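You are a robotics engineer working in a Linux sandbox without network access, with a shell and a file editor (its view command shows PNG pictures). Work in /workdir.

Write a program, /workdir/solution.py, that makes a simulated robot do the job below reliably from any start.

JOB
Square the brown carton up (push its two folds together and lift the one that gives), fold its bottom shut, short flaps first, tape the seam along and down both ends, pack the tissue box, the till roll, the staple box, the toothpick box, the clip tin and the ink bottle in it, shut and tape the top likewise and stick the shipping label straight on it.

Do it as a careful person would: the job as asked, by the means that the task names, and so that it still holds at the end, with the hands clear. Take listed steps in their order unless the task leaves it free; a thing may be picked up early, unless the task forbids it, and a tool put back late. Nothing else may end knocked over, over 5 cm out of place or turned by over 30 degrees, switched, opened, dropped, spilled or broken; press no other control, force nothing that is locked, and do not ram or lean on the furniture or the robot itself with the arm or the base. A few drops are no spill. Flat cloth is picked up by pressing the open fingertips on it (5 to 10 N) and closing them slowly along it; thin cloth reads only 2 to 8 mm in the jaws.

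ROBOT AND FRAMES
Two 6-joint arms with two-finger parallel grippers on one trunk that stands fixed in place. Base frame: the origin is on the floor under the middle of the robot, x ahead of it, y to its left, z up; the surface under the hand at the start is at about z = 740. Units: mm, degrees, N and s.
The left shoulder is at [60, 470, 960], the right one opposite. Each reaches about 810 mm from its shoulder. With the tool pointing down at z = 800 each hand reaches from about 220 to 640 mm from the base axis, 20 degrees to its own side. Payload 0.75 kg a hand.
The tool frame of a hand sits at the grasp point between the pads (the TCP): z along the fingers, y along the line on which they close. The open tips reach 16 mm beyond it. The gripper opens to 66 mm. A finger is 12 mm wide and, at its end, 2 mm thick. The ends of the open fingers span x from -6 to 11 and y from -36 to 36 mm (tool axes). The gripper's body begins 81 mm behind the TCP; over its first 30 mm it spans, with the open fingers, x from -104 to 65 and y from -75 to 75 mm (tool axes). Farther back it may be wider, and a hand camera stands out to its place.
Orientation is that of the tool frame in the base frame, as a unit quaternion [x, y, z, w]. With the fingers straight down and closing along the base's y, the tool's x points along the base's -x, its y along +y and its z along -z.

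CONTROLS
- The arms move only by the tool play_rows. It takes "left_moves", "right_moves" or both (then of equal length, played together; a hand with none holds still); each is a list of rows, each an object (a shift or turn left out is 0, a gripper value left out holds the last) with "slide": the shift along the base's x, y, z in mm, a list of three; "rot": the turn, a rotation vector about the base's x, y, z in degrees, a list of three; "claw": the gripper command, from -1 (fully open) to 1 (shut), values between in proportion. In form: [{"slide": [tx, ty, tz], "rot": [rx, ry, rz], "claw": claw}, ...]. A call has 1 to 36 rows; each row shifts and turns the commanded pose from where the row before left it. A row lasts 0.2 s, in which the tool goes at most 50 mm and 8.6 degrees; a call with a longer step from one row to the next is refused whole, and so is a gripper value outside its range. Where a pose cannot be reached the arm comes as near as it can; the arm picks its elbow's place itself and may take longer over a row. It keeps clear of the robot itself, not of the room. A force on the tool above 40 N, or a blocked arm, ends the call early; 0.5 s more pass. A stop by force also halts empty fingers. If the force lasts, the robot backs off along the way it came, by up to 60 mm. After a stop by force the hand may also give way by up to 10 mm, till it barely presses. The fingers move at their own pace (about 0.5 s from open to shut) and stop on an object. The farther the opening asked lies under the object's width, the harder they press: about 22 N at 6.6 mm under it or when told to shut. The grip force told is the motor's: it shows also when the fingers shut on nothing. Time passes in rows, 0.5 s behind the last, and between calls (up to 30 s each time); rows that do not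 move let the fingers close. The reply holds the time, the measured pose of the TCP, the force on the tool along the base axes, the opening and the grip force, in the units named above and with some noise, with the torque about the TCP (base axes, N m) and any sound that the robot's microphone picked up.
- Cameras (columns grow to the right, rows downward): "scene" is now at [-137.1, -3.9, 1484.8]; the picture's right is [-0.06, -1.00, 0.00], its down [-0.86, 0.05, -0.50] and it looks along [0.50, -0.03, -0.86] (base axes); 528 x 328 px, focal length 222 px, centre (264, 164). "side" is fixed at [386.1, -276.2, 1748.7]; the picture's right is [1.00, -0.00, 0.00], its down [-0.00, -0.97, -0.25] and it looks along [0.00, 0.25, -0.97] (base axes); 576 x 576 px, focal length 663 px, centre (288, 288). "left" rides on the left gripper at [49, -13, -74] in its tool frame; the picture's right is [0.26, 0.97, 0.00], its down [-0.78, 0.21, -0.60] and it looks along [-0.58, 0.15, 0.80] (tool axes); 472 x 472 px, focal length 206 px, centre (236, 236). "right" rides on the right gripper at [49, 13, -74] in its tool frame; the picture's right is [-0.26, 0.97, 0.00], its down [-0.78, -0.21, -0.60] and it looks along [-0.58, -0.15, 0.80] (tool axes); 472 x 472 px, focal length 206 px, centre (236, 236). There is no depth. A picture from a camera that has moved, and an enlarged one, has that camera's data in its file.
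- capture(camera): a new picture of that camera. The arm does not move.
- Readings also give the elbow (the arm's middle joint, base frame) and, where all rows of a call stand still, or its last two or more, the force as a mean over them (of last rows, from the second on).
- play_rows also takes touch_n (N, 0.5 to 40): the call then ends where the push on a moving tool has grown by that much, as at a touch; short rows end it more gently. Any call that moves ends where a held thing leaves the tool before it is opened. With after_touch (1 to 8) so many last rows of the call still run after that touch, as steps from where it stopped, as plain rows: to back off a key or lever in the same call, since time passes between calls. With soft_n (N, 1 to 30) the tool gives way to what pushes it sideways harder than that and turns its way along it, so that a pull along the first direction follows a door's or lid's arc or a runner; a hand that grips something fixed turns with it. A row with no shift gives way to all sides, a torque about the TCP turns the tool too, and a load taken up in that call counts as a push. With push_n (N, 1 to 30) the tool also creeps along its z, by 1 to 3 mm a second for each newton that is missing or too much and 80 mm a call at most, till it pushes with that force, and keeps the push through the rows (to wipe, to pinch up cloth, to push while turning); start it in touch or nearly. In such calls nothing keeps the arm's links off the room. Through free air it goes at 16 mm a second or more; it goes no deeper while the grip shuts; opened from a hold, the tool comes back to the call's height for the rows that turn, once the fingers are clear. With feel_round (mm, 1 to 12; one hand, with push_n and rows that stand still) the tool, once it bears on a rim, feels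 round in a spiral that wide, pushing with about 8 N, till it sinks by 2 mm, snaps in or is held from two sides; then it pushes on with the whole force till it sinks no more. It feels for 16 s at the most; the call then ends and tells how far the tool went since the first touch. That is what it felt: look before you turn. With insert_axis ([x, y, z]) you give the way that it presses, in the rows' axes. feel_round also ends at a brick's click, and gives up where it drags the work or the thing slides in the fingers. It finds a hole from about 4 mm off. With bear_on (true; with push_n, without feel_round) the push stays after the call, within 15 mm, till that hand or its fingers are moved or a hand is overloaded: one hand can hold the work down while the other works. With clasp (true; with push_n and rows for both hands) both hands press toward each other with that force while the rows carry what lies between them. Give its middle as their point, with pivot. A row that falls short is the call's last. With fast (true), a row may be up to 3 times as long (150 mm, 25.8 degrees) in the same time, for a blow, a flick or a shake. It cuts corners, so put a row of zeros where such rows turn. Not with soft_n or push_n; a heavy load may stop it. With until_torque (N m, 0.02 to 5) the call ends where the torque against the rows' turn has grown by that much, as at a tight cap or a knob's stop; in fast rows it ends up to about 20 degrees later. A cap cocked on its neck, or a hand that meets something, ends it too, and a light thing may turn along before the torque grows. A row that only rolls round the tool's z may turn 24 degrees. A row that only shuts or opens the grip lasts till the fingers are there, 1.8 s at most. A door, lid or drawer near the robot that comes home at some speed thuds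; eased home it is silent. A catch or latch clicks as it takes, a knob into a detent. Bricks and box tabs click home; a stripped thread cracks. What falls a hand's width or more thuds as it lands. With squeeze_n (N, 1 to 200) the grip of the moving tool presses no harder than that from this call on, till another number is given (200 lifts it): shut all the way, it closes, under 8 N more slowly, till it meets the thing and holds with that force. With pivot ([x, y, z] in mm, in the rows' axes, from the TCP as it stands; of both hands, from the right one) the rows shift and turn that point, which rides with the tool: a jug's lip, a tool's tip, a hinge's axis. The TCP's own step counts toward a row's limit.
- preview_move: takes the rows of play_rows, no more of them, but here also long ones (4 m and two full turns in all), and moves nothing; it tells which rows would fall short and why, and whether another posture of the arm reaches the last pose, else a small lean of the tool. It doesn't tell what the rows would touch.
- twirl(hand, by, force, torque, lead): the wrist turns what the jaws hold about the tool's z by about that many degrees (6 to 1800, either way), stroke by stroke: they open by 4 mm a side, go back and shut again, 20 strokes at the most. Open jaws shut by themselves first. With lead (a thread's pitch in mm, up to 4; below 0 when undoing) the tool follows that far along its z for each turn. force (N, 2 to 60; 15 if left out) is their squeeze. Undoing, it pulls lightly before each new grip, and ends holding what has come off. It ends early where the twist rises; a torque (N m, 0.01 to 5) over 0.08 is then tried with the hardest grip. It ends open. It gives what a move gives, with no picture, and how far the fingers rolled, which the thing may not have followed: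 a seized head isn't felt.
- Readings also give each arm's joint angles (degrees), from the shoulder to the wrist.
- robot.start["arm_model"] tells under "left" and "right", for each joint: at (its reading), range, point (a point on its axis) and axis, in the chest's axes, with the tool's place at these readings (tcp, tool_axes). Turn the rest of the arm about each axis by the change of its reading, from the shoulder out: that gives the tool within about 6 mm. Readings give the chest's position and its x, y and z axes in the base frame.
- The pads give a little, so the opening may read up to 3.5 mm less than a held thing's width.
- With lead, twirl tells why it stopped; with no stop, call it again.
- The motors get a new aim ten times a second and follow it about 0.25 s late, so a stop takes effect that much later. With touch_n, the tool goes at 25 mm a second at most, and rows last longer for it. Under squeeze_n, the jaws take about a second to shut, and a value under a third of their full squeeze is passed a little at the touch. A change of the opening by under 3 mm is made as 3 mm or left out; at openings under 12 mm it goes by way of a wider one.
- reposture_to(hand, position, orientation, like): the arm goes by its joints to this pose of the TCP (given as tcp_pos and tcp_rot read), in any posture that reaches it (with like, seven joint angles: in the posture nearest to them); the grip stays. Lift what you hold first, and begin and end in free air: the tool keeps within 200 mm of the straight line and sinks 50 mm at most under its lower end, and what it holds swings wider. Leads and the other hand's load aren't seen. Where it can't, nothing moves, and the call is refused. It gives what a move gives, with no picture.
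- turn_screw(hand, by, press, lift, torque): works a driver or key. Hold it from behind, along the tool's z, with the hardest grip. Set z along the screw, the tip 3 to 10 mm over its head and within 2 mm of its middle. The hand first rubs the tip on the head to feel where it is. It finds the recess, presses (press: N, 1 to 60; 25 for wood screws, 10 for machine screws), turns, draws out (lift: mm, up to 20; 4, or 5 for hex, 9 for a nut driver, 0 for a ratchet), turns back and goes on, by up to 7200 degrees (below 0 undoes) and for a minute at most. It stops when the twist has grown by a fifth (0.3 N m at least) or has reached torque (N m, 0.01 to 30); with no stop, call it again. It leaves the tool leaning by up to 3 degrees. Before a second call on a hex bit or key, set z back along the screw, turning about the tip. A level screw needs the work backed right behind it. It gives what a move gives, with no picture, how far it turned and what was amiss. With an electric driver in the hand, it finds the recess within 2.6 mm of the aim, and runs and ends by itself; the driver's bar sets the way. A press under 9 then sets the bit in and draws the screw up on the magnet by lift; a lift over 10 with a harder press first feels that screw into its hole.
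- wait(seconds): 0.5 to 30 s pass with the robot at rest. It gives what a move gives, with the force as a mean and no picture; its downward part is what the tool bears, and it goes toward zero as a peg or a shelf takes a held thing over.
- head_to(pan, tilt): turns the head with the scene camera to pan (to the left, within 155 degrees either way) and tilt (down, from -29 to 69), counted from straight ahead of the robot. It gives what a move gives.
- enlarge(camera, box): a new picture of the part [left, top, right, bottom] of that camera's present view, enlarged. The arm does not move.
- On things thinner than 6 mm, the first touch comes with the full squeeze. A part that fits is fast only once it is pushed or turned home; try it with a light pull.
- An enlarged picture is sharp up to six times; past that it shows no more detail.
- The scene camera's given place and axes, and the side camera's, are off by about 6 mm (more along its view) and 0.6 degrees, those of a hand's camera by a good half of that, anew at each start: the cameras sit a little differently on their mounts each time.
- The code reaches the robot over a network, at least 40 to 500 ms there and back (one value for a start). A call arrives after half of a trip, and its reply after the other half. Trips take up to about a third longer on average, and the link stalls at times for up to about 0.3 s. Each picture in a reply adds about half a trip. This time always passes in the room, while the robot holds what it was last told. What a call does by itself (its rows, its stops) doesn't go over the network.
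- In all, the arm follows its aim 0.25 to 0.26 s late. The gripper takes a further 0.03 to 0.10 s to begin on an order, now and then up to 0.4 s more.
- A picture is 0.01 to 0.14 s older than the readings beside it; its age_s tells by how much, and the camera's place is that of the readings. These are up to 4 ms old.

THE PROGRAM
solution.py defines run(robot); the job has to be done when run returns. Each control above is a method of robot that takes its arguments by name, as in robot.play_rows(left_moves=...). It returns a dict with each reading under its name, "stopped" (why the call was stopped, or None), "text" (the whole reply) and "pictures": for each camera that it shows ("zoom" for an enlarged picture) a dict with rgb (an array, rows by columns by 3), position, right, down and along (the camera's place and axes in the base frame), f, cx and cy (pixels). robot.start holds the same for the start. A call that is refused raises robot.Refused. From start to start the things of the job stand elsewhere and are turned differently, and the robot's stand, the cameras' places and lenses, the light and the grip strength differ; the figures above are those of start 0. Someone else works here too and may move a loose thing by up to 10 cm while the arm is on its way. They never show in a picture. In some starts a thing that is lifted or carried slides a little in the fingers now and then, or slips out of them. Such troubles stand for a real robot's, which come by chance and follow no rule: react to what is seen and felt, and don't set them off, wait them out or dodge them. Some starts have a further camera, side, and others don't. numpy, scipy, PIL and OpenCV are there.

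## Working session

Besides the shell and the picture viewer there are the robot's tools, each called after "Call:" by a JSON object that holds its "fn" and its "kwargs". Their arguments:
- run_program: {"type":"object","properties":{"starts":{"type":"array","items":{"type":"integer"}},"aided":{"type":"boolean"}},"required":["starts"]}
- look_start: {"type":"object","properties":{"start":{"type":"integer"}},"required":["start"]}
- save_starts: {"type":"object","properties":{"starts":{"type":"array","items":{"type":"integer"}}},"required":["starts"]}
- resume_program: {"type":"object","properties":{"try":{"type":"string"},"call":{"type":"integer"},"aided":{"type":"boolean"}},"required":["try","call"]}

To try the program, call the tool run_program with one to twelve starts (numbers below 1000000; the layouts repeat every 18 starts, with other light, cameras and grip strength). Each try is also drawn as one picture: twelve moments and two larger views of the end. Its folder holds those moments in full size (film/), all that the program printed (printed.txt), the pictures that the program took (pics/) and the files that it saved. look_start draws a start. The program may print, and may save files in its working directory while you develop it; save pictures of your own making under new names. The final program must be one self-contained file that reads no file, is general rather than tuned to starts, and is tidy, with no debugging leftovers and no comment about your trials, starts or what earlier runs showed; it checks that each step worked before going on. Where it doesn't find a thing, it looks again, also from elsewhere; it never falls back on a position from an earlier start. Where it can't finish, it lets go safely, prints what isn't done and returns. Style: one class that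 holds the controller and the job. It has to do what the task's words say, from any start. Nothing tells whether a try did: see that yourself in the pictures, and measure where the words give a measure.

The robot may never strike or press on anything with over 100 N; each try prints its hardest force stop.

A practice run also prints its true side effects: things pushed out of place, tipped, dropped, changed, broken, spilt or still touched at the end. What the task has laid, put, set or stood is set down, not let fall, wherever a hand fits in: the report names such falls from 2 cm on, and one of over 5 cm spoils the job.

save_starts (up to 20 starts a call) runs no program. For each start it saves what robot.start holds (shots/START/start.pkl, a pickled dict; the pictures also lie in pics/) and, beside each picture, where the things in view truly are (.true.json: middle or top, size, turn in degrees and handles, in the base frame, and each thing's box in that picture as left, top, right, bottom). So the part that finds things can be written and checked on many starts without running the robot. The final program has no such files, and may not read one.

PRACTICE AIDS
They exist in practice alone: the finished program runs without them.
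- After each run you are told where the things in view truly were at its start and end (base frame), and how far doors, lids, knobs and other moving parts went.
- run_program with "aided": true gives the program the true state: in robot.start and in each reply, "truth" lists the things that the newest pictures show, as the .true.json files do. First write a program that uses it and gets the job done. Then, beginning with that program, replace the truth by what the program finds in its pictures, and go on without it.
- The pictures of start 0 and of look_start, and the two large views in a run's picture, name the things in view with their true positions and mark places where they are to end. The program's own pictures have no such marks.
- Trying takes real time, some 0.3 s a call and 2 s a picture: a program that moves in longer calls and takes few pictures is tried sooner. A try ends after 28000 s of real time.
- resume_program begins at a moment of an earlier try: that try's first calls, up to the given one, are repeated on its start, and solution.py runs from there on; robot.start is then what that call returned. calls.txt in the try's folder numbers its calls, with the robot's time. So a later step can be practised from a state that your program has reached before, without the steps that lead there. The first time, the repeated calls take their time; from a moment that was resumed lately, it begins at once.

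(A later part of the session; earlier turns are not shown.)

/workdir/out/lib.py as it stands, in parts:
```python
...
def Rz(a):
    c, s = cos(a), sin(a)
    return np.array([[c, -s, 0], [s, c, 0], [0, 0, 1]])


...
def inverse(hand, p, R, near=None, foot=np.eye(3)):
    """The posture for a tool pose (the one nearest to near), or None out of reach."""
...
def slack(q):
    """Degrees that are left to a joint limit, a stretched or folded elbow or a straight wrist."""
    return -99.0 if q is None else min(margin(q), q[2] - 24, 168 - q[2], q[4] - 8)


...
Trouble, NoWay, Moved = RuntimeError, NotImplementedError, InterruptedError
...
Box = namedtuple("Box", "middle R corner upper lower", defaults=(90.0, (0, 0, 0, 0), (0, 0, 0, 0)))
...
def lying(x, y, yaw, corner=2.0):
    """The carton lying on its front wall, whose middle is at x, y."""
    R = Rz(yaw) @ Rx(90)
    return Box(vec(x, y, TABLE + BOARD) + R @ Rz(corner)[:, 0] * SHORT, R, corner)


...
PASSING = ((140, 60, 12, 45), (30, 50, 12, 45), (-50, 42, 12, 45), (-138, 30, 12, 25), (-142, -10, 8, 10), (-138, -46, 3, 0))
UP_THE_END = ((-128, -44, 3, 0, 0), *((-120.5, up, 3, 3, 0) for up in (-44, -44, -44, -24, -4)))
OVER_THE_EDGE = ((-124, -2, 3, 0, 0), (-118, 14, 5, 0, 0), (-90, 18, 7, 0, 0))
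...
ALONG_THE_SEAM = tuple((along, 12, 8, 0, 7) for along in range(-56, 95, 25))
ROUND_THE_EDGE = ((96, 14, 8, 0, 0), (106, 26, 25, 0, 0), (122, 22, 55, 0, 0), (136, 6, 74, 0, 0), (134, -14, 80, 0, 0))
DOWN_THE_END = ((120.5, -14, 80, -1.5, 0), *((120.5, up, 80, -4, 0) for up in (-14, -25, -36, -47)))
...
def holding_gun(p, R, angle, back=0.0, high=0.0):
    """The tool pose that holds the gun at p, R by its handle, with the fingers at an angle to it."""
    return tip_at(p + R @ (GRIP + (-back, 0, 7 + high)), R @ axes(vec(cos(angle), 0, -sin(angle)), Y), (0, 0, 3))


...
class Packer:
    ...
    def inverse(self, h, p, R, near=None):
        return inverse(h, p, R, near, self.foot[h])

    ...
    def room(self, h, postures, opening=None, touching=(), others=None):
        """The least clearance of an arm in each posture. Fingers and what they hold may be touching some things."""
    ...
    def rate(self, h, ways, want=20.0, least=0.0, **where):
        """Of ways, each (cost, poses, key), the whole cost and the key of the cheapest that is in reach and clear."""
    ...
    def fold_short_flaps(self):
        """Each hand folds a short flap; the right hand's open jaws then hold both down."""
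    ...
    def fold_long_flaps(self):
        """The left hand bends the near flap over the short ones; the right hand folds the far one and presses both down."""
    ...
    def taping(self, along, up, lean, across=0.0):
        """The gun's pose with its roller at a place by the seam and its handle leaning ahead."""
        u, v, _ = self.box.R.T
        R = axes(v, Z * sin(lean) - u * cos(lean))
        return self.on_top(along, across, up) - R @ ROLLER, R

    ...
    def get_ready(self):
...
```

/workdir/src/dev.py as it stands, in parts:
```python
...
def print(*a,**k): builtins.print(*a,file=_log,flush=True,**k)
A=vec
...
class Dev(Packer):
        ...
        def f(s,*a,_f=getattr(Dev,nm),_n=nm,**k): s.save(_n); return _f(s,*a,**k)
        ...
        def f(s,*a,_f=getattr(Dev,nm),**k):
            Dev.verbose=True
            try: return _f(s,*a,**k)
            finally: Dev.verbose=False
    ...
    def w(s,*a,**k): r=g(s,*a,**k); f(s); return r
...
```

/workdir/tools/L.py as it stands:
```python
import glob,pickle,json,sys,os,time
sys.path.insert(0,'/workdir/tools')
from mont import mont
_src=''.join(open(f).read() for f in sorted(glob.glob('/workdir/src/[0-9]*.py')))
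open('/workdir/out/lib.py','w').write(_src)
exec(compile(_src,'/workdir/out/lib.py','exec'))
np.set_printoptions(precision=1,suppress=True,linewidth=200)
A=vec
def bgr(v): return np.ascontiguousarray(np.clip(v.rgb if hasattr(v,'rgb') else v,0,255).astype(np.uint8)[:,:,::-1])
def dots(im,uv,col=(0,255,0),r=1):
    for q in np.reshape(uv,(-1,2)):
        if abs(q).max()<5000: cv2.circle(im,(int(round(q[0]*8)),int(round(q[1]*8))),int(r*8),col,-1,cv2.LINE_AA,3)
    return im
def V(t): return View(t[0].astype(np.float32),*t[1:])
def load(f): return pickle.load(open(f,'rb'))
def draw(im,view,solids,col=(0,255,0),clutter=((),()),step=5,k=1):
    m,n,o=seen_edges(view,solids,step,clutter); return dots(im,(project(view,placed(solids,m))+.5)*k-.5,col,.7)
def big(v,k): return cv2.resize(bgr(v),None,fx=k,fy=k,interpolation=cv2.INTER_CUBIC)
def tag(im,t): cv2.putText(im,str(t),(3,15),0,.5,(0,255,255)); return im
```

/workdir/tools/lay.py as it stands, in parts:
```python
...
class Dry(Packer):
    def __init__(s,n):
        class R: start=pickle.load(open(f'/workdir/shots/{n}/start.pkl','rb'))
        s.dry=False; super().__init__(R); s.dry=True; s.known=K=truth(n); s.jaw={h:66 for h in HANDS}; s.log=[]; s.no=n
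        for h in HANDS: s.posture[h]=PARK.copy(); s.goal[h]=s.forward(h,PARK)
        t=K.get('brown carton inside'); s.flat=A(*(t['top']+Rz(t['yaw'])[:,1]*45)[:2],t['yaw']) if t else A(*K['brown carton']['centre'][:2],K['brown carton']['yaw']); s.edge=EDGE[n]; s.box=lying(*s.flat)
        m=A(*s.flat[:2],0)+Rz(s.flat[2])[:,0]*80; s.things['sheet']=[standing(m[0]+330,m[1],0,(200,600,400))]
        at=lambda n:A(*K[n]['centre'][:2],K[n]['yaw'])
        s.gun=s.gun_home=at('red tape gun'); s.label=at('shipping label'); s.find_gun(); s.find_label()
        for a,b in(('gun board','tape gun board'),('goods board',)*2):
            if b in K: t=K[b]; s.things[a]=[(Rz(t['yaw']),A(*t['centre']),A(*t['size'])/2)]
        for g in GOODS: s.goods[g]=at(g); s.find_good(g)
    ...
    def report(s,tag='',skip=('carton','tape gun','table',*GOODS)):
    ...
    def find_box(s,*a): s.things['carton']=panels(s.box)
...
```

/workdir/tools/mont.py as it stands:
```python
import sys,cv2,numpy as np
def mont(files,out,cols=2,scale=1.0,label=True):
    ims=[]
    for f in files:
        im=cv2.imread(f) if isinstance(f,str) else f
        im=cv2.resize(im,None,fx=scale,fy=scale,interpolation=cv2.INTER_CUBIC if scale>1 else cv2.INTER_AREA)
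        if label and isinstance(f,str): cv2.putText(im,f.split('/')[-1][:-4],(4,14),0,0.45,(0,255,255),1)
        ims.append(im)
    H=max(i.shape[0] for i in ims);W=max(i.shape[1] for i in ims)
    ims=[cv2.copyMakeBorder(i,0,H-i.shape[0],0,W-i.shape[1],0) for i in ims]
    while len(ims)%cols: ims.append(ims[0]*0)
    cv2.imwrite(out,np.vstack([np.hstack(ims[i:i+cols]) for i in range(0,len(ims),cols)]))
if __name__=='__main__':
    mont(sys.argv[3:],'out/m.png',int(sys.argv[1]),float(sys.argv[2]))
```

```bash
cd /workdir; for s in 12; do echo == $s; cut -c1-150 runs/102_start$s/log.txt; done; for s in 14 15 17 19 28; do echo == $s; grep -v -E '^\[[0-9]+\] -?[0-9.]+ -?[0-9]+ |moved|grip' runs/102_start$s/log.txt | cut -c1-200; done
```

```text
== 12
views 21 flat [ 513.1 -130.3  -83.7]
[48] label [550 123 276] q=0.70 moved 60 err [ 8 -4 -1] z 822 tilt 0
[49] tape gun [ 498 -504   -3] q=0.62 moved 16 err [4 0 0] z 748 tilt 0
[52] staple box [333 177   7] q=0.49x3 moved 105 err [11 -3  0] z 748 tilt 0
[53] toothpick box [350  23   7] q=0.69 moved 105 err [10 -2  0] z 748 tilt 0
[54] tissue box [428 188   7] q=0.37 moved 82 err [ 9 -4  0] z 748 tilt 0
[55] clip tin [341 100   0] q=0.53 moved 71 err [10 -3 83] z 748 tilt 0
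[56] till roll [445  33   0] q=0.64 moved 82 err [ 9 -4 83] z 748 tilt 0
[57] ink bottle [438 111   0] q=0.51 moved 27 err [11 -3 83] z 748 tilt 0
CHECKPOINT 57 square_up t=98
[67] box L [ 359 -235  -93    2    0    0    0    0] q=0.66 off [13  3  1  0] err [ 8 -2  0  0  0  0  0  0] dz -1
[75] box L [ 350 -236  -93    2    0    0    0    0] q=0.65 off [4 3 0 0] err [ 8 -2  0  0  0  0  0  0] dz -1
   [91] STOP stopped in row 5 (left hand): the force on the tool passed its limit at 40 N (the readings are from after the 
prise 0.5 True
[104] th=135 span=148 | l e=[ 0 -3 -4] r=0 f=[2 0 1] op=24 | r e=[-1  2  3] r=1 f=[-2 -1 -1] op=24
[115] box L [ 423 -243  -95   78    0    0    0    0] q=0.46x8 off [ 69 -99  -2   0] err [ 8 -2  0  0  0  0  0  0] dz -0
[120] grip right 3.6 25.3
[124] box U [ 378 -165 -107   81    0    0    0    0] q=0.08x2 off [-12   5 -12   3] err [ 9 -2  0  0  0  0  0  0] dz -1
CHECKPOINT 124 shut t=252
[129] grip right 2.4 25.7
[133] box U [ 389 -174  -94   89    0    0   -1   22] q=0.66 off [-1 -4  1 -1] err [ 9 -2  0  0  0  0  0  0] dz -1
[138] grip right 2.5 26.1
[142] box U [ 382 -169  -92   86    0   23    0   22] q=0.70 off [-8  1  3 -4] err [10 -3  0  0  0  1  0  0] dz -1
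[145] box U [ 382 -169  -92   86    0   21    0   22] q=0.71 off [ 0  0  0 -4] err [10 -2  0  0  0 -2  1  0] dz -1
[150] box U [ 383 -168  -92   88   -1  104   -3   99] q=0.70 off [0 1 0 2] err [ 8 -2  0  0  1  1 -1  3] dz -1
[154] grip left 2.4 26.6
[162] box U [ 374 -168  -98   91   90   89   92   90] q=0.67 off [-8  0 -6  3] err [ 9 -2  0  0  0 -1  2  0] dz -1
CHECKPOINT 162 tape t=333
[177] grip right 21.7 25.5
[182] grasp at [339 165 -89] lean 0 a=-62 pin [-8 -4  2] wag [0 0] q=0.69 TRUE [342 168 -91]
[188] grasp at [139  43  55] lean 13 a=-62 pin [-13   0   3] wag [-1  0] q=0.63 TRUE [138  43  55]
[190] grasp at [-135   24   28] lean 12 a=-63 pin [-13   0   2] wag [0 0] q=0.69 TRUE [-134   23   27]
[195] grasp at [-137   -2  -50] lean 3 a=-63 pin [-13   0   2] wag [-1  0] q=0.62 TRUE [-137   -1  -52]
[197] -128 -44 3 0 0 at [-129    0  -50] lean 3 a=-63 pin [-14   1   3] wag [-1  0] q=0.65 TRUE [-130    1  -52] st [0 1 3] 
[199] -120.5 -44 3 3 0 at [-122   -1  -47] lean 3 a=-62 pin [-11   3   6] wag [-1 -5] q=0.65 st [0 0 5] 
[201] -120.5 -44 3 3 0 at [-121   -4  -40] lean 3 a=-62 pin [-12   3   8] wag [-2 -6] q=0.67 TRUE [-121    0  -44] st [0 0 2] 
[203] -120.5 -44 3 3 0 at [-121   -3  -42] lean 3 a=-63 pin [-12   3   7] wag [-2 -8] q=0.67 TRUE [-122   -1  -47] st [0 2 0] 
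[205] -120.5 -24 3 3 0 at [-121   -1  -26] lean 3 a=-63 pin [-13   3   6] wag [-3 -9] q=0.58 st [0 2 0] 
[207] -120.5 -4 3 3 0 at [-121   -1   -6] lean 3 a=-64 pin [-14   3   5] wag [ -4 -11] q=0.58 st [0 1 0] rip
[209] -124 -2 3 0 0 at [-121    0   -6] lean 2 a=-64 pin [-15   3   4] wag [-3 -8] q=0.56 TRUE [-122    0   -8] st [1 2 2] 
[211] -118 14 5 0 0 at [-90   2  13] lean -3 a=-63 pin [-17   2   3] wag [-1 -1] q=0.64 st [4 3 4] 
[213] -90 18 7 0 0 at [-91  -1  17] lean 7 a=-63 pin [-17   2   5] wag [-2 -1] q=0.66 st [3 3 4] 
[215] -89 12 8 0 3 at [-91  -3  11] lean 8 a=-63 pin [-17   2   5] wag [-1 -1] q=0.67 st [4 6 0] rip
[217] -85 12 8 0 7 at [-90  -3  12] lean 9 a=-63 pin [-17   1   4] wag [-1 -1] q=0.68 st [7 8 0] 
[219] -75 12 8 0 7 at [-81  -2  11] lean 10 a=-63 pin [-17   2   4] wag [-1 -1] q=0.70 st [11 10  0] rip
[222] -56 12 8 0 7 at [-56   1  12] lean 9 a=-63 pin [-17   1   3] wag [-1 -1] q=0.68 TRUE [-56   0  11] st [11  9  0] rip
[224] -31 12 8 0 7 at [-32   1  11] lean 10 a=-63 pin [-17   1   2] wag [-1 -1] q=0.68 TRUE [-32   0  11] st [11  9  0] rip
[226] -6 12 8 0 7 at [-7  0 12] lean 10 a=-63 pin [-17   1   4] wag [ 0 -1] q=0.67 TRUE [-7  0 11] st [12  8  0] rip
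[228] 19 12 8 0 7 at [18  0 11] lean 10 a=-63 pin [-17   1   3] wag [-1 -1] q=0.63 TRUE [17 -1 11] st [12  9  0] rip
[230] 44 12 8 0 7 at [44  1 11] lean 10 a=-63 pin [-18   1   2] wag [-1 -1] q=0.66 TRUE [44 -1 11] st [13  9  0] rip
[232] 69 12 8 0 7 at [67  1 11] lean 10 a=-63 pin [-17   1   2] wag [ 0 -1] q=0.64 TRUE [67  0 11] st [13  9  0] rip
[234] 94 12 8 0 7 at [93  1 11] lean 10 a=-63 pin [-17   0   3] wag [-1 -1] q=0.62 TRUE [94  0 11] st [14  8  0] rip
[242] 96 14 8 0 0 at [106   6  11] lean 8 a=-63 pin [-17   0   2] wag [-1 -1] q=0.62 TRUE [106   5  11] st [8 5 2] 
[244] 106 26 25 0 0 at [107   3  29] lean 26 a=-63 pin [-17   1   2] wag [-1 -1] q=0.67 TRUE [107   1  30] st [8 3 0] 
[246] 122 22 55 0 0 at [123   8  31] lean 57 a=-63 pin [-17   1  -1] wag [-1 -1] q=0.62 TRUE [122   6  33] st [ 7 -2 -6] 
[248] 136 6 74 0 0 at [146  10   6] lean 75 a=-63 pin [-15   1  -2] wag [-1  0] q=0.60 TRUE [144   8   7] st [ 3 -7 -7] 
[250] 134 -14 80 0 0 at [137  -2 -15] lean 82 a=-63 pin [-16   0  -1] wag [-1  0] q=0.61 TRUE [137  -2 -14] st [ 0 -7 -6] 
[252] 120.5 -14 80 -1.5 0 at [121  -2 -12] lean 82 a=-64 pin [-17  -1  -1] wag [0 0] q=0.61 TRUE [121  -1 -13] st [ 0 -6 -6] 
[254] 120.5 -14 80 -4 0 at [122   1 -16] lean 81 a=-64 pin [-16  -1  -1] wag [-1  2] q=0.61 TRUE [121   0 -16] st [ 0 -6 -8] 
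[256] 120.5 -25 80 -4 0 at [120  -8 -30] lean 82 a=-65 pin [-17   0  -1] wag [0 3] q=0.61 TRUE [120  -7 -31] st [ 0 -5 -8] rip
[258] 120.5 -36 80 -4 0 at [120  -8 -43] lean 81 a=-66 pin [-16   1  -2] wag [1 4] q=0.62 TRUE [120  -8 -43] st [ 0 -3 -7] rip
[260] 120.5 -47 80 -4 0 at [119  -7 -53] lean 81 a=-68 pin [-16   1  -2] wag [1 5] q=0.62 TRUE [120  -7 -53] st [ 0 -2 -7] 
[262] 120.5 -47 65 -3 0 at [121   1 -53] lean 64 a=-68 pin [-15  -2  -1] wag [2 9] q=0.61 TRUE [121   1 -53] st [  0  -5 -11] 
[264] 120.5 -47 52 -3 0 at [122  -2 -55] lean 52 a=-69 pin [-16  -2   0] wag [ 4 13] q=0.59 TRUE [121  -2 -55] st [  0  -6 -14] 
[266] 120.5 -47 45 -3 0 at [120 -12 -61] lean 47 a=-72 pin [-17   0  -2] wag [ 7 16] q=0.62 TRUE [120 -11 -62] st [  0  -4 -11] 
   [267] right hand out of reach, approached as far as the arm can: row 1 (row 1: the arm can't take that pose from this posture; short by 6.0 mm and 
[268] 120.5 -47 38 -3 0 at [120 -11 -58] lean 47 a=-72 pin [-15  -1  -1] wag [ 6 16] q=0.63 TRUE [120  -9 -61] st [ 0  2 -4] 
   [269] right hand out of reach, approached as far as the arm can: row 1 (row 1: the arm can't take that pose from this posture; short by 3.0 mm and 
[270] 120.5 -47 31 -3 0 at [120  -7 -57] lean 46 a=-72 pin [-16  -1   0] wag [ 6 16] q=0.63 TRUE [120  -6 -60] st [0 7 1] 
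   [271] right hand out of reach, approached as far as the arm can: row 1 (row 1: the arm can't take that pose from this posture; short by 4.0 mm and 
[272] 120.5 -47 25 -3 0 at [122  -5 -57] lean 46 a=-71 pin [-15  -3   2] wag [ 7 17] q=0.60 TRUE [122  -4 -61] st [ 0 11  7] 
   [273] HEARD snap
CRASH RuntimeError('the tape gun is not in the hand') [('tape', 1643), ('put_gun_back', 1552), ('hang_gun', 1527), ('find_grasp', 2015), ('find_grasp'
== 14
views 21 flat [445.8 -84.8 -97.9]
CHECKPOINT 57 square_up t=94
[66] box L [ 482 -162  -76    2    0    0    0    0] q=0.66 off [-6  6 -8  0] err [-5 -4  0  0  0  0  0  0] dz -0
[74] box L [ 480 -176  -67    2    0    0    0    0] q=0.64 off [ 2 -2 -4  0] err [-6 -3  0  0  0  0  0  0] dz -0
[82] box L [ 478 -176  -66    2    0    0    0    0] q=0.66 off [ 1 -2 -3  0] err [-6 -3  0  0  0  0  0  0] dz -0
[90] box L [ 479 -176  -66    2    0    0    0    0] q=0.66 off [ 1 -1 -3  0] err [-6 -3  0  0  0  0  0  0] dz -0
[98] box L [ 478 -177  -66    2    0    0    0    0] q=0.65 off [ 0 -2 -3  0] err [-6 -3  0  0  0  0  0  0] dz -0
   [116] STOP stopped in row 5 (left hand): the force on the tool passed its limit at 40 N (the readings are from after the 
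prise 0.5 True
[129] th=135 span=150 | l e=[-1 -1 -3] r=0 f=[ 4  0 -2] op=24 | r e=[1 1 3] r=1 f=[-2 -2  0] op=24
[140] box L [ 503 -192  -66   79    0    0    0    0] q=0.60x8 off [ 63 -99  -1   1] err [-6 -3 -1  0  0  0  0  0] dz -0
[149] box U [ 389 -168  -95   75   -1    0    2    1] q=0.08x2 off [ 4  2  0 -4] err [-2 -4 -1  0 -1  0  1  1] dz -1
CHECKPOINT 149 shut t=253
[159] box U [ 390 -172  -89   85   -1    0    0   23] q=0.67 off [ 5 -2  6 -5] err [-4 -3  0  0  1  0 -1  0] dz -1
[168] box U [ 380 -167  -92   87   -2   21    1   23] q=0.69 off [-5  3  3 -3] err [-3 -3 -1  0  0 -2  1  0] dz -1
[171] box U [ 380 -167  -92   87   -2   21    1   23] q=0.66 off [ 0  0  0 -3] err [-3 -3  0  0  0 -2  1  0] dz -1
[175] box U [ 383 -161  -92   88   -1  104   -2   99] q=0.68 off [3 6 1 1] err [-4 -3 -1  0  1  0 -1  3] dz -1
[188] box U [ 377 -160  -96   91   90   89   90   89] q=0.68 off [-7  0 -4  4] err [-4 -3 -1  0 -1 -1  0  0] dz -1
CHECKPOINT 188 tape t=323
CRASH RuntimeError('the tape gun is not in the hand') [('tape', 1639), ('attempt', 1881), ('take_gun', 1549), ('hang_gun', 1527), ('find_grasp', 2015), ('find_grasp', 1514)]
== 15
views 21 flat [451.7 -91.9 -97. ]
CHECKPOINT 57 square_up t=90
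[66] box L [ 406 -126  -91    2    0    0    0    0] q=0.65 off [12 -7 -2  0] err [-2  1  0  0  0  0  0  0] dz -0
[75] box L [ 399 -122  -90    2    0    0    0    0] q=0.65 off [ 5 -3 -2  0] err [-2  1  0  0  0  0  0  0] dz -0
[83] box L [ 397 -120  -90    2    0    0    0    0] q=0.65 off [ 4 -3 -1  0] err [-2  1  0  0  0  0  0  0] dz -0
prise 0.5 True
[112] th=135 span=150 | l e=[-1 -1 -6] r=0 f=[-2 -2  5] op=24 | r e=[1 0 5] r=1 f=[-2  0 -1] op=24
[123] box L [ 401 -108  -89   77    0    0    0    0] q=0.70x4 off [  4 -78   1  -1] err [-2  1  0  0  0  0  0  0] dz -0
[132] box U [ 392 -162  -96   68    1    0    1    1] q=0.22x2 off [ 7  8 -1 -9] err [0 1 0 0 1 0 0 0] dz -1
CHECKPOINT 132 shut t=227
[142] box U [ 391 -173  -91   86    0    0    0   23] q=0.69 off [ 6 -3  4 -4] err [-1  1  0  0  1  0 -1  0] dz -1
[151] box U [ 382 -167  -93   87    0   21    1   23] q=0.69 off [-3  3  2 -3] err [ 1  0  0  0  0 -2  0  0] dz -1
[154] box U [ 382 -167  -93   87   -1   23    1   23] q=0.65 off [ 0  0  0 -3] err [0 1 0 0 0 0 0 1] dz -1
[158] box U [ 383 -164  -93   87    0  103   -3  103] q=0.72 off [1 3 0 0] err [-1  1  0  0  1 -1 -2  2] dz -1
[172] box U [ 374 -165  -99   89   92   90   92   91] q=0.61 off [-9 -1 -6  1] err [2 1 0 0 2 0 2 1] dz -1
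CHECKPOINT 172 tape t=298
[192] grasp at [289  85 -94] lean -1 a=-60 pin [-12  -8  -1] wag [0 1] q=0.64
[193] box U [ 372 -165 -100   90   90   90   94   91] q=0.52 off [-2  0 -1  1] err [ 1  1 -1  1  0  0  4  1] dz -1
[197] grasp at [141  45  55] lean 12 a=-60 pin [-16  -4  -1] wag [-1  1] q=0.65 TRUE [142  45  52]
[201] grasp at [-137   23   29] lean 12 a=-60 pin [-18  -3  -2] wag [0 1] q=0.68 TRUE [-136   28   26]
[206] grasp at [-139   -1  -47] lean 3 a=-60 pin [-17  -2  -2] wag [-1  0] q=0.64 TRUE [-139    4  -51]
CRASH RuntimeError('the tape gun is not in the hand') [('tape', 1643), ('put_gun_back', 1552), ('hang_gun', 1527), ('find_grasp', 2015), ('find_grasp', 1514)]
== 17
views 21 flat [ 485.4 -115.6  -88.2]
CHECKPOINT 56 square_up t=87
[66] box L [ 343 -205  -90    2    0    0    0    0] q=0.59 off [13  4  2  0] err [-5 -1  0  0  0  0  0  0] dz -1
[74] box L [ 327 -204  -90    2    0    0    0    0] q=0.55 off [2 5 1 0] err [-5 -1  0  0  0  0  0  0] dz -1
prise 0.5 True
[102] th=135 span=150 | l e=[-2  0 -6] r=1 f=[-1 -2  6] op=24 | r e=[0 3 4] r=1 f=[-2 -1  1] op=24
[113] box L [ 400 -213  -91   79    0    0    0    0] q=0.27x8 off [  74 -103   -1    1] err [-6 -2  0  0  0  0  0  0] dz -0
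[122] box U [ 383 -168  -95   77    0    0    1    0] q=0.25x2 off [-2  2  0 -1] err [-4 -2  0  0  0  0  0  0] dz -1
CHECKPOINT 122 shut t=228
[132] box U [ 391 -172  -89   85    0    0    0   22] q=0.67 off [ 6 -2  6 -5] err [-5 -2  0  0  1  0 -1  0] dz -1
[142] box U [ 379 -166  -92   87   -1   23    1   22] q=0.70 off [-6  4  3 -3] err [-4 -2  0  0  0  0  1  0] dz -1
[145] box U [ 379 -166  -92   87   -1   21    0   22] q=0.69 off [ 0  0  0 -3] err [-4 -2  0  0  0 -2  0  0] dz -1
[150] box U [ 380 -162  -92   88    0  105   -2  101] q=0.69 off [1 3 0 1] err [-6 -1 -1  0  1  1 -1  2] dz -1
[164] box U [ 376 -164  -97   91   90   90   92   91] q=0.72 off [-5 -1 -4  3] err [-5 -2  0  0  0  0  2  1] dz -1
CHECKPOINT 164 tape t=307
[179] grasp at [338 122 -99] lean -1 a=-58 pin [-14  -7   0] wag [0 1] q=0.66 TRUE [ 342  126 -104]
[183] grasp at [143  46  55] lean 12 a=-58 pin [-19  -4   1] wag [-1  1] q=0.67 TRUE [144  47  52]
[185] grasp at [-136   27   28] lean 12 a=-58 pin [-21  -3   0] wag [0 1] q=0.69
[189] grasp at [-137    0  -48] lean 3 a=-59 pin [-22  -1  -2] wag [0 0] q=0.65 TRUE [-137   -1  -50]
CRASH RuntimeError('the tape gun is not in the hand') [('tape', 1643), ('put_gun_back', 1552), ('hang_gun', 1527), ('find_grasp', 2015), ('find_grasp', 1514)]
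== 19
views 21 flat [ 478.8  -78.5 -111.8]
CHECKPOINT 58 square_up t=110
[68] box L [ 359 -188 -100    2    0    0    0    0] q=0.65 off [ 6  6 -1  0] err [-6  1  0  0  0  0  0  0] dz -1
prise 0.5 True
[98] th=135 span=149 | l e=[ 0 -1 -5] r=1 f=[2 0 2] op=24 | r e=[1 1 5] r=0 f=[-5  1 -1] op=24
[109] box L [ 397 -194 -100   78    0    0    0    0] q=0.47x8 off [ 22 -95   0   0] err [-6  1  0  0  0  0  0  0] dz -0
[118] box U [ 395 -170  -97   73    1    0    1    1] q=0.10x2 off [10  0 -2 -5] err [-5  0  0  0  1  0  0  1] dz -1
CHECKPOINT 118 shut t=250
[128] box U [ 394 -178  -90   84   -1    0    0   22] q=0.66 off [ 9 -8  5 -6] err [-6  0  0  0  1  0 -1  0] dz -1
[137] box U [ 382 -167  -93   87   -2   24    2   22] q=0.66 off [-3  3  2 -3] err [-4  0 -1  0  0  0  1  1] dz -1
[140] box U [ 382 -167  -93   87   -2   23    1   22] q=0.67 off [ 0  0  0 -3] err [-4  0 -1  0  0  0  0  0] dz -1
[146] box U [ 385 -160  -93   88   -1  103   -3  101] q=0.67 off [2 7 1 1] err [-6  0  0  0  1 -1 -1  4] dz -1
[158] box U [ 376 -158  -97   91   88   89   91   89] q=0.64 off [-9  2 -5  3] err [-3  0  0  0 -2  0  2  0] dz -1
CHECKPOINT 158 tape t=333
[174] grasp at [339  75 -91] lean 0 a=-63 pin [-9 -7 -4] wag [0 0] q=0.68x2 TRUE [343  80 -96]
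[179] grasp at [140  44  56] lean 12 a=-62 pin [-14  -4  -1] wag [-1  0] q=0.67 TRUE [141  48  54]
[184] grasp at [-136   23   25] lean 12 a=-63 pin [-16  -3  -4] wag [0 0] q=0.71 TRUE [-137   26   22]
[187] grasp at [-136    0  -47] lean 2 a=-63 pin [-17  -3  -5] wag [-1  0] q=0.60 TRUE [-137    3  -49]
CRASH RuntimeError('the right arm does not reach [ 327. -444. 1048.]') [('tape', 1641), ('tape_seam', 1599), ('end_tape', 1606), ('roll', 2019), ('roll', 1570), ('move', 801), ('follow', 2052), ('foll
== 28
views 21 flat [ 482.  -132.9 -101.9]
CHECKPOINT 56 square_up t=82
[66] box L [ 487 -182  -79    2    0    0    0    0] q=0.67 off [  1  -6 -10   0] err [ 1 -5 -1  0  0  0  0  0] dz -1
[74] box L [ 475 -179  -68    2    0    0    0    0] q=0.67 off [ 1  3 -6  1] err [ 1 -4 -1  0  0  0  0  0] dz 0
[82] box L [ 382 -170  -77    2    0    0    0    0] q=0.66 off [ 6 -2  3  0] err [ 3 -4 -1  0  0  0  0  0] dz -1
[90] box L [ 446 -183  -61    2    0    0    0    0] q=0.63 off [-6  2 -8  0] err [ 2 -4 -1  0  0  0  0  0] dz -0
[98] box L [ 472 -182  -60    2    0    0    0    0] q=0.65 off [-2  0  1  0] err [ 2 -5 -1  0  0  0  0  0] dz -0
prise 0.5 True
   [128] left hand out of reach, approached as far as the arm can: row 3 (row 3: the arm can't take that pose from this posture; short by 8.0 mm and 3.0 degrees)
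[131] th=135 span=157 | l e=[ -6  -1 -12] r=4 f=[59 -2 -7] op=25 | r e=[3 2 4] r=1 f=[-2 -3  2] op=24
[142] box L [ 490 -211  -59   73    0    0    0    0] q=0.62x8 off [  64 -107    0   -5] err [ 1 -5 -1  0  0  0  0  0] dz -1
[151] box U [ 384 -159  -94   66    0    0    1    1] q=0.07x2 off [-1 11  1 -8] err [ 5 -4 -1  0  0  0  1  1] dz -1
CHECKPOINT 151 shut t=241
[161] box U [ 391 -171  -90   85    0    0    0   23] q=0.68 off [ 6 -1  5 -5] err [ 3 -4 -1  0  0  0  0  1] dz -1
[171] box U [ 381 -166  -93   88   -1   24    2   23] q=0.68 off [-4  4  2 -2] err [ 4 -4 -1  0  0  1  1  1] dz -1
[174] box U [ 381 -166  -93   88   -1   24    0   23] q=0.68 off [ 0  0  0 -2] err [ 4 -4 -1  0  0  1  0  1] dz -1
[180] box U [ 383 -158  -94   88   -1  103   -2   99] q=0.69 off [2 8 0 0] err [ 4 -4 -1  0  0 -1  0  3] dz -1
CRASH RuntimeError('the carton is not to be seen') [('shut', 1451), ('find_box', 1992), ('find_box', 1120)]
```

```bash
cd /workdir && tail -4 runs/102_start28/log.txt | cut -c1-200; sed -n '178,200p' runs/102_start28/calls.txt | tr '\n' ';'; ls runs/102_start28/film; python3 tools/mont.py 3 1 $(ls runs/102_start28/pics/*zoom.png | sort -V | tail -5 | head -2) $(for s in 12 14 15 17; do ls runs/102_start$s/pics/*zoom.png | sort -V | tail -1; done)
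```

```text
[174] box U [ 381 -166  -93   88   -1   24    0   23] q=0.68 off [ 0  0  0 -2] err [ 4 -4 -1  0  0  1  0  1] dz -1
[180] box U [ 383 -158  -94   88   -1  103   -2   99] q=0.69 off [2 8 0 0] err [ 4 -4 -1  0  0 -1  0  3] dz -1
[186] grip left 2.6 33.7
CRASH RuntimeError('the carton is not to be seen') [('shut', 1451), ('find_box', 1992), ('find_box', 1120)]
178 286.6 s play_rows;179 288.5 s play_rows;180 288.6 s enlarge;181 290.0 s play_rows;182 291.2 s play_rows;183 291.9 s play_rows;184 292.7 s play_rows;185 294.3 s play_rows;186 295.6 s play_rows;187 298.6 s play_rows;188 300.4 s play_rows;189 304.6 s play_rows;190 307.8 s play_rows;191 308.9 s play_rows;192 310.7 s play_rows;193 312.1 s play_rows;194 312.1 s enlarge;195 313.9 s enlarge;196 315.7 s enlarge;197 317.4 s enlarge;198 321.6 s head_to;00_0s.png
01_20s.png
02_43s.png
03_65s.png
04_83s.png
05_111s.png
06_139s.png
07_164s.png
08_194s.png
09_230s.png
10_274s.png
11_322s.png
```

View /workdir/out/m.png

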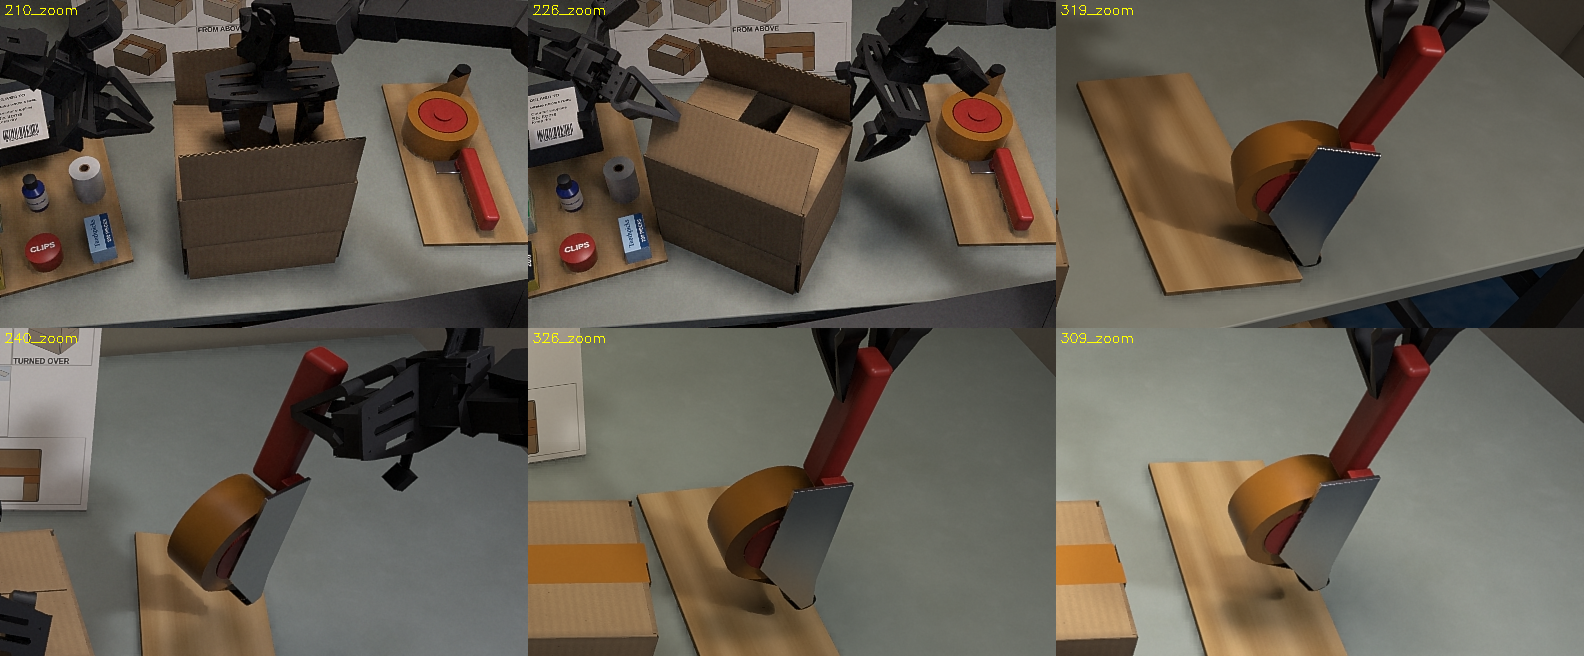

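```bash
cd /workdir && cat > tools/rolls.py <<'EOF'
import re,sys
cols=[]
for d in sys.argv[1:]:
    c=[]
    for l in open(f'/workdir/runs/{d}/log.txt'):
        m=re.match(r'\[(\d+)\] (\S+ \S+ \S+) \S+ \S+ at \[(.*?)\] lean (\S+) a=(\S+) pin \[(.*?)\] wag \[(.*?)\] q=(\S+).* st \[(.*?)\] (.*)',l)
        if m: j=lambda s:','.join(s.split()); c.append((m[2],f"{j(m[3])} L{m[4]} a{m[5]} p{m[6].split()[0]} w{m[7].split()[1]} s{j(m[9])} {m[10].replace('rip','R').replace('snap','SNAP')}"))
    cols.append(c)
for k in range(max(map(len,cols))):
    print(next(c[k][0] for c in cols if k<len(c)),'|',' | '.join(c[k][1] if k<len(c) else '' for c in cols))
EOF
python3 tools/rolls.py 102_start15 102_start17 102_start19; grep -h -E 'reach|HEARD' runs/102_start1[579]/log.txt | cut -c1-220; cat > /tmp/a.py <<'EOF'
exec(open('/workdir/tools/lay.py').read())
b=Dry(10)
for x,y,yaw,z in((374,-165,-99,870.5),(385,-170,-95,870.5),(385,-190,-95,870.5),(385,-210,-95,870.5),(440,-170,-95,870.5),(374,-165,-99,792),(440,-170,-95,792)):
    b.box=Box(A(x,y,z),Rz(yaw),90,(90,)*4); b.find_box(); print(x,y,yaw,z)
    for a in range(-70,-9,10):
        sl=lambda steps:min(slack(b.inverse('right',*holding_gun(*b.taping(*s),a,15))) for s in steps)
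        print('  ',a,[int(sl(s)) for s in(PASSING,[s[:3] for s in UP_THE_END+OVER_THE_EDGE],[s[:3] for s in ALONG_THE_SEAM],[s[:3] for s in ROUND_THE_EDGE+DOWN_THE_END],[(120,-47,l) for l in(65,52,45,38,31)])],end='')
    print()
EOF
python3 /tmp/a.py
```

```text
-128 -44 3 | -129,-1,-50 L3 a-61 p-18 w0 s0,1,3  | -127,0,-50 L2 a-59 p-22 w1 s0,0,4  | -131,-1,-49 L3 a-63 p-17 w0 s2,1,3 
-120.5 -44 3 | -121,0,-47 L3 a-61 p-19 w-4 s0,1,3  | -121,2,-47 L3 a-59 p-22 w-3 s0,-1,5  | -122,1,-46 L3 a-64 p-17 w-5 s0,-1,3 R
-120.5 -44 3 | -121,0,-39 L3 a-61 p-19 w-6 s0,0,0  | -121,0,-39 L3 a-59 p-22 w-5 s0,-2,1 R | -121,0,-41 L3 a-64 p-17 w-7 s0,-3,0 
-120.5 -44 3 | -121,-3,-45 L3 a-61 p-20 w-8 s0,1,-1 R | -121,1,-40 L3 a-59 p-23 w-7 s0,-3,-2  | -121,-4,-48 L2 a-65 p-17 w-9 s0,-2,2 
-120.5 -24 3 | -121,-3,-23 L3 a-62 p-20 w-9 s0,1,-1 R | -121,-4,-26 L3 a-60 p-23 w-8 s0,-1,-1 R | -120,-6,-22 L3 a-66 p-17 w-11 s0,-2,0 R
-120.5 -4 3 | -121,-4,-4 L3 a-63 p-20 w-10 s0,1,-2 R | -121,-6,-5 L3 a-61 p-23 w-9 s0,0,-1 R | -120,-7,-3 L3 a-67 p-18 w-13 s0,-1,-1 R
-124 -2 3 | -121,-2,-7 L2 a-62 p-21 w-7 s4,3,2  | -120,-4,-3 L1 a-61 p-24 w-6 s0,1,0  | -121,-1,-7 L1 a-67 p-19 w-10 s3,1,1 
-118 14 5 | -90,3,14 L-1 a-61 p-22 w0 s4,4,3  | -110,5,9 L3 a-60 p-25 w-4 s2,0,3  | -79,4,16 L-5 a-66 p-20 w0 s3,1,3 
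-90 18 7 | -87,1,16 L6 a-61 p-22 w0 s2,4,4  | -71,3,15 L2 a-60 p-26 w0 s1,0,4  | -88,-1,18 L7 a-66 p-21 w0 s2,2,2 
-89 12 8 | -89,-1,12 L8 a-61 p-23 w-1 s2,5,0 R | -88,-1,12 L8 a-59 p-26 w0 s1,1,0 R | -90,-3,13 L8 a-66 p-21 w0 s3,4,0 R
-85 12 8 | -88,0,12 L9 a-61 p-23 w0 s4,7,0  | -88,-2,12 L9 a-59 p-26 w0 s3,2,0  | -89,-1,12 L9 a-66 p-22 w0 s5,6,0 
-75 12 8 | -82,-2,12 L10 a-61 p-24 w-1 s8,9,0  | -83,-4,12 L9 a-59 p-26 w0 s8,5,0 R | -80,-3,12 L9 a-66 p-22 w0 s8,8,0 R
-56 12 8 | -60,-3,12 L9 a-61 p-24 w0 s10,11,0 R | -58,-4,13 L9 a-59 p-25 w0 s9,7,0 R | -55,-1,12 L9 a-66 p-22 w0 s8,9,0 R
-31 12 8 | -31,-2,13 L9 a-60 p-22 w0 s11,12,0 R | -31,-1,13 L9 a-59 p-25 w0 s9,8,0 R | -33,2,12 L9 a-65 p-21 w0 s9,8,0 R
-6 12 8 | -6,0,13 L10 a-61 p-22 w0 s10,12,0 R | -6,0,12 L9 a-59 p-25 w0 s10,8,0 R | -8,-1,12 L9 a-66 p-21 w0 s10,9,0 R
19 12 8 | 19,1,12 L10 a-61 p-23 w0 s10,11,0 R | 19,-1,12 L10 a-59 p-25 w0 s9,8,0 R | 18,0,12 L10 a-66 p-21 w0 s10,9,0 R
44 12 8 | 44,-1,13 L9 a-61 p-22 w0 s10,12,0 R | 43,-1,12 L9 a-59 p-25 w0 s10,9,0 R | 44,0,12 L9 a-65 p-20 w0 s11,9,0 R
69 12 8 | 68,-1,12 L10 a-60 p-22 w0 s11,12,0 R | 70,-1,12 L9 a-59 p-25 w0 s10,9,0 R | 69,0,12 L9 a-65 p-20 w0 s11,9,0 R
94 12 8 | 94,1,12 L10 a-60 p-22 w0 s11,12,0 R | 93,1,12 L9 a-59 p-24 w0 s10,9,0 R | 96,-1,12 L9 a-65 p-20 w0 s10,9,0 R
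96 14 8 | 102,7,13 L9 a-60 p-22 w0 s7,8,0  | 108,10,14 L7 a-59 p-24 w0 s4,3,0  | 104,6,14 L8 a-65 p-20 w0 s5,7,0 
106 26 25 | 109,6,30 L26 a-60 p-22 w0 s6,4,-2  | 105,3,29 L26 a-59 p-25 w0 s4,1,-2  | 105,5,32 L26 a-65 p-20 w0 s5,4,-3 
122 22 55 | 124,7,31 L56 a-60 p-22 w1 s6,0,-9  | 123,8,29 L57 a-60 p-25 w0 s4,-3,-8  | 124,4,27 L56 a-66 p-20 w1 s5,1,-8 
136 6 74 | 148,10,3 L75 a-60 p-21 w1 s0,-5,-9  | 143,4,9 L76 a-60 p-25 w0 s0,-7,-9  | 143,5,9 L76 a-66 p-19 w0 s1,-3,-9 
134 -14 80 | 138,1,-16 L82 a-61 p-23 w0 s-4,-7,-6  | 140,3,-20 L81 a-60 p-24 w1 s-3,-8,-6  | 141,6,-19 L81 a-66 p-19 w1 s-2,-5,-8 
120.5 -14 80 | 120,-3,-13 L82 a-61 p-23 w0 s0,-6,-6 R | 122,-1,-16 L81 a-59 p-24 w1 s0,-8,-6  | 121,-3,-15 L81 a-66 p-19 w1 s0,-3,-7 
120.5 -14 80 | 121,-5,-15 L81 a-61 p-22 w1 s0,-1,-7  | 121,-6,-15 L82 a-59 p-24 w2 s0,-4,-6 R | 119,-10,-21 L81 a-67 p-19 w3 s0,1,-8 
120.5 -25 80 | 120,-2,-24 L82 a-61 p-23 w1 s0,-1,-8  | 121,-1,-23 L82 a-59 p-24 w3 s0,-3,-9  | 119,-9,-29 L82 a-68 p-19 w4 s0,3,-9 
120.5 -36 80 | 121,0,-37 L82 a-60 p-22 w1 s0,0,-7  | 121,-1,-36 L83 a-59 p-24 w2 s0,-3,-9 R | 119,-7,-44 L80 a-70 p-18 w7 s0,4,-11 
120.5 -47 80 | 120,-2,-45 L82 a-61 p-23 w1 s0,0,-8  | 120,-2,-48 L82 a-59 p-24 w2 s0,-2,-8 R | 120,-5,-58 L80 a-71 p-17 w9 s0,4,-9 SNAP, R
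120.5 -47 65 | 115,-1,-41 L67 a-62 p-24 w2 s0,-3,-13  | 118,-1,-45 L67 a-61 p-25 w3 s0,-3,-12  | 116,-5,-47 L66 a-73 p-18 w11 s0,1,-13 
120.5 -47 52 | 120,2,-55 L50 a-63 p-23 w8 s0,-4,-15  | 123,3,-58 L50 a-61 p-25 w9 s0,-5,-15  | 121,3,-60 L51 a-74 p-20 w16 s0,-1,-15 
120.5 -47 45 | 123,-4,-59 L44 a-64 p-24 w13 s0,-3,-15  | 124,-3,-55 L45 a-63 p-25 w12 s0,-6,-15  | 
120.5 -47 38 | 123,-10,-59 L38 a-66 p-24 w17 s0,-2,-13 SNAP | 124,-7,-55 L39 a-65 p-26 w15 s0,-7,-15 SNAP | 
CRASH RuntimeError('the right arm does not reach [ 327. -444. 1048.]') [('tape', 1641), ('tape_seam', 1599), ('end_tape', 1606), ('roll', 2019), ('roll', 1570), ('move', 801), ('follow', 2052), ('follow', 797), ('trace',
374 -165 -99 870.5
   -70 [30, 26, 48, -2, -1]   -60 [22, 15, 47, 3, 5]   -50 [10, -99, 42, 10, 12]   -40 [-99, -99, 33, 17, 18]   -30 [-99, -99, 23, 24, 25]   -20 [-99, -99, 8, 27, 32]   -10 [-99, -99, -99, 21, 32]
385 -170 -95 870.5
   -70 [37, 33, 53, 5, -1]   -60 [28, 23, 53, 11, 10]   -50 [17, 9, 45, 18, 19]   -40 [-99, -99, 36, 26, 26]   -30 [-99, -99, 25, 32, 33]   -20 [-99, -99, 10, 27, 37]   -10 [-99, -99, -99, 21, 31]
385 -190 -95 870.5
   -70 [37, 41, 51, 8, -3]   -60 [35, 32, 52, 15, 12]   -50 [25, 20, 50, 22, 21]   -40 [11, 2, 41, 29, 28]   -30 [-99, -99, 31, 30, 36]   -20 [-99, -99, 19, 25, 35]   -10 [-99, -99, -1, 19, 29]
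385 -210 -95 870.5
   -70 [34, 47, 48, 11, 1]   -60 [41, 39, 50, 18, 14]   -50 [32, 29, 52, 25, 24]   -40 [20, 16, 46, 33, 31]   -30 [0, -99, 36, 28, 39]   -20 [-99, -99, 25, 23, 33]   -10 [-99, -99, 10, 17, 27]
440 -170 -95 870.5
   -70 [27, 24, 44, 13, -3]   -60 [15, 10, 46, 19, 6]   -50 [-99, -99, 36, 26, 20]   -40 [-99, -99, 24, 34, 34]   -30 [-99, -99, 6, 36, 42]   -20 [-99, -99, -99, 30, 41]   -10 [-99, -99, -99, 20, 34]
374 -165 -99 792
   -70 [36, 38, 43, -1, -6]   -60 [37, 36, 48, 4, -3]   -50 [32, 29, 53, 11, 5]   -40 [25, 19, 52, 17, 12]   -30 [14, 5, 47, 24, 19]   -20 [-5, -99, 39, 31, 26]   -10 [-99, -99, 31, 30, 33]
440 -170 -95 792
   -70 [25, 37, 39, 14, -4]   -60 [29, 33, 38, 15, -4]   -50 [28, 24, 41, 22, 5]   -40 [16, 9, 47, 34, 21]   -30 [-99, -99, 37, 37, 35]   -20 [-99, -99, 26, 34, 44]   -10 [-99, -99, 10, 28, 40]
```

```bash
cd /workdir && python3 - <<'EOF'
s=open('tools/lay.py').read()
s=s.replace('''        t=K.get('brown carton inside');''','''        for f in sorted(glob.glob('/workdir/runs/1*/log.txt'))[::-1]:
            m=re.search(r'CHECKPOINT (\\d+) square_up',open(f).read())
            if m and int(f.split('start')[1].split('/')[0])%18==n:
                d=pickle.loads(zlib.decompress(open(f.replace('log.txt',f'ck_{m[1]}.pkl'),'rb').read()))
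                for k in 'things flat edge gun gun_home label goods'.split(): setattr(s,k,d[k])
                s.box=lying(*s.flat); return
        t=K.get('brown carton inside');''').replace("EDGE=","import re,zlib\nEDGE=",1)
open('tools/lay.py','w').write(s)
EOF
cat > /tmp/a.py <<'EOF'
exec(open('/workdir/tools/lay.py').read())
Dry.choose0=Dry.choose
def ch(s,h,what,ways,**k):
    ways=list(ways); c,key=s.rate(h,ways,**k)
    if key is None: s.note+=f' [{what}: NONE]'; raise NoWay(what)
    c0,poses,_=next(w for w in ways if w[2] is key); qs=[s.inverse(h,*p) for p in poses]
    s.note+=f' [{what[4:14]} c{c0:.0f} sl{min(map(slack,qs)):.0f} r{s.room(h,qs,**{a:b for a,b in k.items() if a not in("least","want")}).min():.0f}]'; return key
Dry.choose=ch
for z in (870.5,792):
  for x,y,yaw in((385,-170,-95),(385,-190,-95),(385,-190,-88),(385,-205,-88),(360,-205,-88),(385,-220,-88),(440,-170,-95),(440,-190,-88)):
    b=Dry(6); b.things={k:v for k,v in b.things.items() if k in('table','trunk')}; b.box=Box(A(x,y,z),Rz(yaw),90,(0,22,0,22),(0 if z>800 else 90,)*4); b.find_box()
    try: b.fold_short_flaps(); b.fold_long_flaps(); a=b.get_ready(); b.note+=f' a={a}'
    except Trouble as e: b.note+=' '+str(e)
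    b.report(f'{x} {y} {yaw} {z:.0f}')
EOF
python3 /tmp/a.py
```

```text
6 385 -170 -95 870 | l sl 13 cl 116 trunk | r sl 35 cl 158 trunk arms 11  [left short c17 sl27 r10] [near long  c3 sl21 r2] [start of t c12 sl19 r148] [seam c18 sl14 r-2] a=-50
6 385 -190 -95 870 | l sl 20 cl -53 taping | r sl 36 cl -44 taping arms 14  [left short c17 sl23 r10] [near long  c4 sl20 r2] [start of t c11 sl22 r151] [the seam: NONE] the seam
6 385 -190 -88 870 | l sl 19 cl -53 taping | r sl 35 cl -44 taping arms 13  [left short c17 sl27 r10] [near long  c0 sl19 r1] [start of t c9 sl18 r153] [the seam: NONE] the seam
6 385 -205 -88 870 | l sl 19 cl -53 taping | r sl 36 cl -44 taping arms 14  [left short c17 sl25 r10] [near long  c1 sl17 r2] [start of t c9 sl24 r156] [the seam: NONE] the seam
6 360 -205 -88 870 | l sl 20 cl -53 taping | r sl 37 cl -44 taping arms 13  [left short c17 sl27 r10] [near long  c0 sl16 r1] [start of t c8 sl23 r157] [the seam: NONE] the seam
6 385 -220 -88 870 | l sl 20 cl -53 taping | r sl 36 cl -44 taping arms 14  [left short c17 sl21 r10] [near long  c4 sl17 r2] [start of t c8 sl22 r157] [the seam: NONE] the seam
6 440 -170 -95 870 | l sl 13 cl -53 taping | r sl 30 cl -44 taping arms 14  [left short c17 sl17 r10] [near long  c4 sl13 r2] [start of t c15 sl19 r143] [the seam: NONE] the seam
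6 440 -190 -88 870 | l sl 17 cl -53 taping | r sl 30 cl -44 taping arms 14  [left short c17 sl18 r10] [near long  c4 sl17 r2] [start of t c11 sl18 r151] [the seam: NONE] the seam
6 385 -170 -95 792 | l sl 8 cl 89 trunk | r sl 39 cl 141 trunk arms 11  [left short c17 sl20 r10] [near long  c4 sl14 r2] [start of t c8 sl21 r144] [seam c18 sl8 r-2] a=-30
6 385 -190 -95 792 | l sl 11 cl -53 taping | r sl 39 cl -44 taping arms 14  [left short c17 sl17 r10] [near long  c4 sl11 r2] [start of t c5 sl18 r145] [the seam: NONE] the seam
6 385 -190 -88 792 | l sl 16 cl -53 taping | r sl 39 cl -44 taping arms 14  [left short c17 sl20 r10] [near long  c4 sl16 r2] [start of t c5 sl26 r150] [the seam: NONE] the seam
6 385 -205 -88 792 | l sl 14 cl -53 taping | r sl 39 cl -44 taping arms 14  [left short c17 sl18 r10] [near long  c4 sl14 r2] [start of t c5 sl32 r153] [the seam: NONE] the seam
6 360 -205 -88 792 | l sl 17 cl -53 taping | r sl 39 cl -44 taping arms 14  [left short c17 sl20 r10] [near long  c4 sl17 r2] [start of t c5 sl37 r156] [the seam: NONE] the seam
6 385 -220 -88 792 | l sl 12 cl -53 taping | r sl 39 cl -44 taping arms 14  [left short c17 sl15 r10] [near long  c4 sl12 r2] [start of t c5 sl37 r156] [the seam: NONE] the seam
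6 440 -170 -95 792 | l sl 5 cl -48 taping | r sl 37 cl -44 taping arms 14  [left short c20 sl16 r10] [near long  c4 sl5 r2] [start of t c10 sl18 r139] [the seam: NONE] the seam
6 440 -190 -88 792 | l sl 8 cl -48 taping | r sl 38 cl -44 taping arms 14  [left short c20 sl16 r10] [near long  c4 sl8 r2] [start of t c6 sl16 r143] [the seam: NONE] the seam
```

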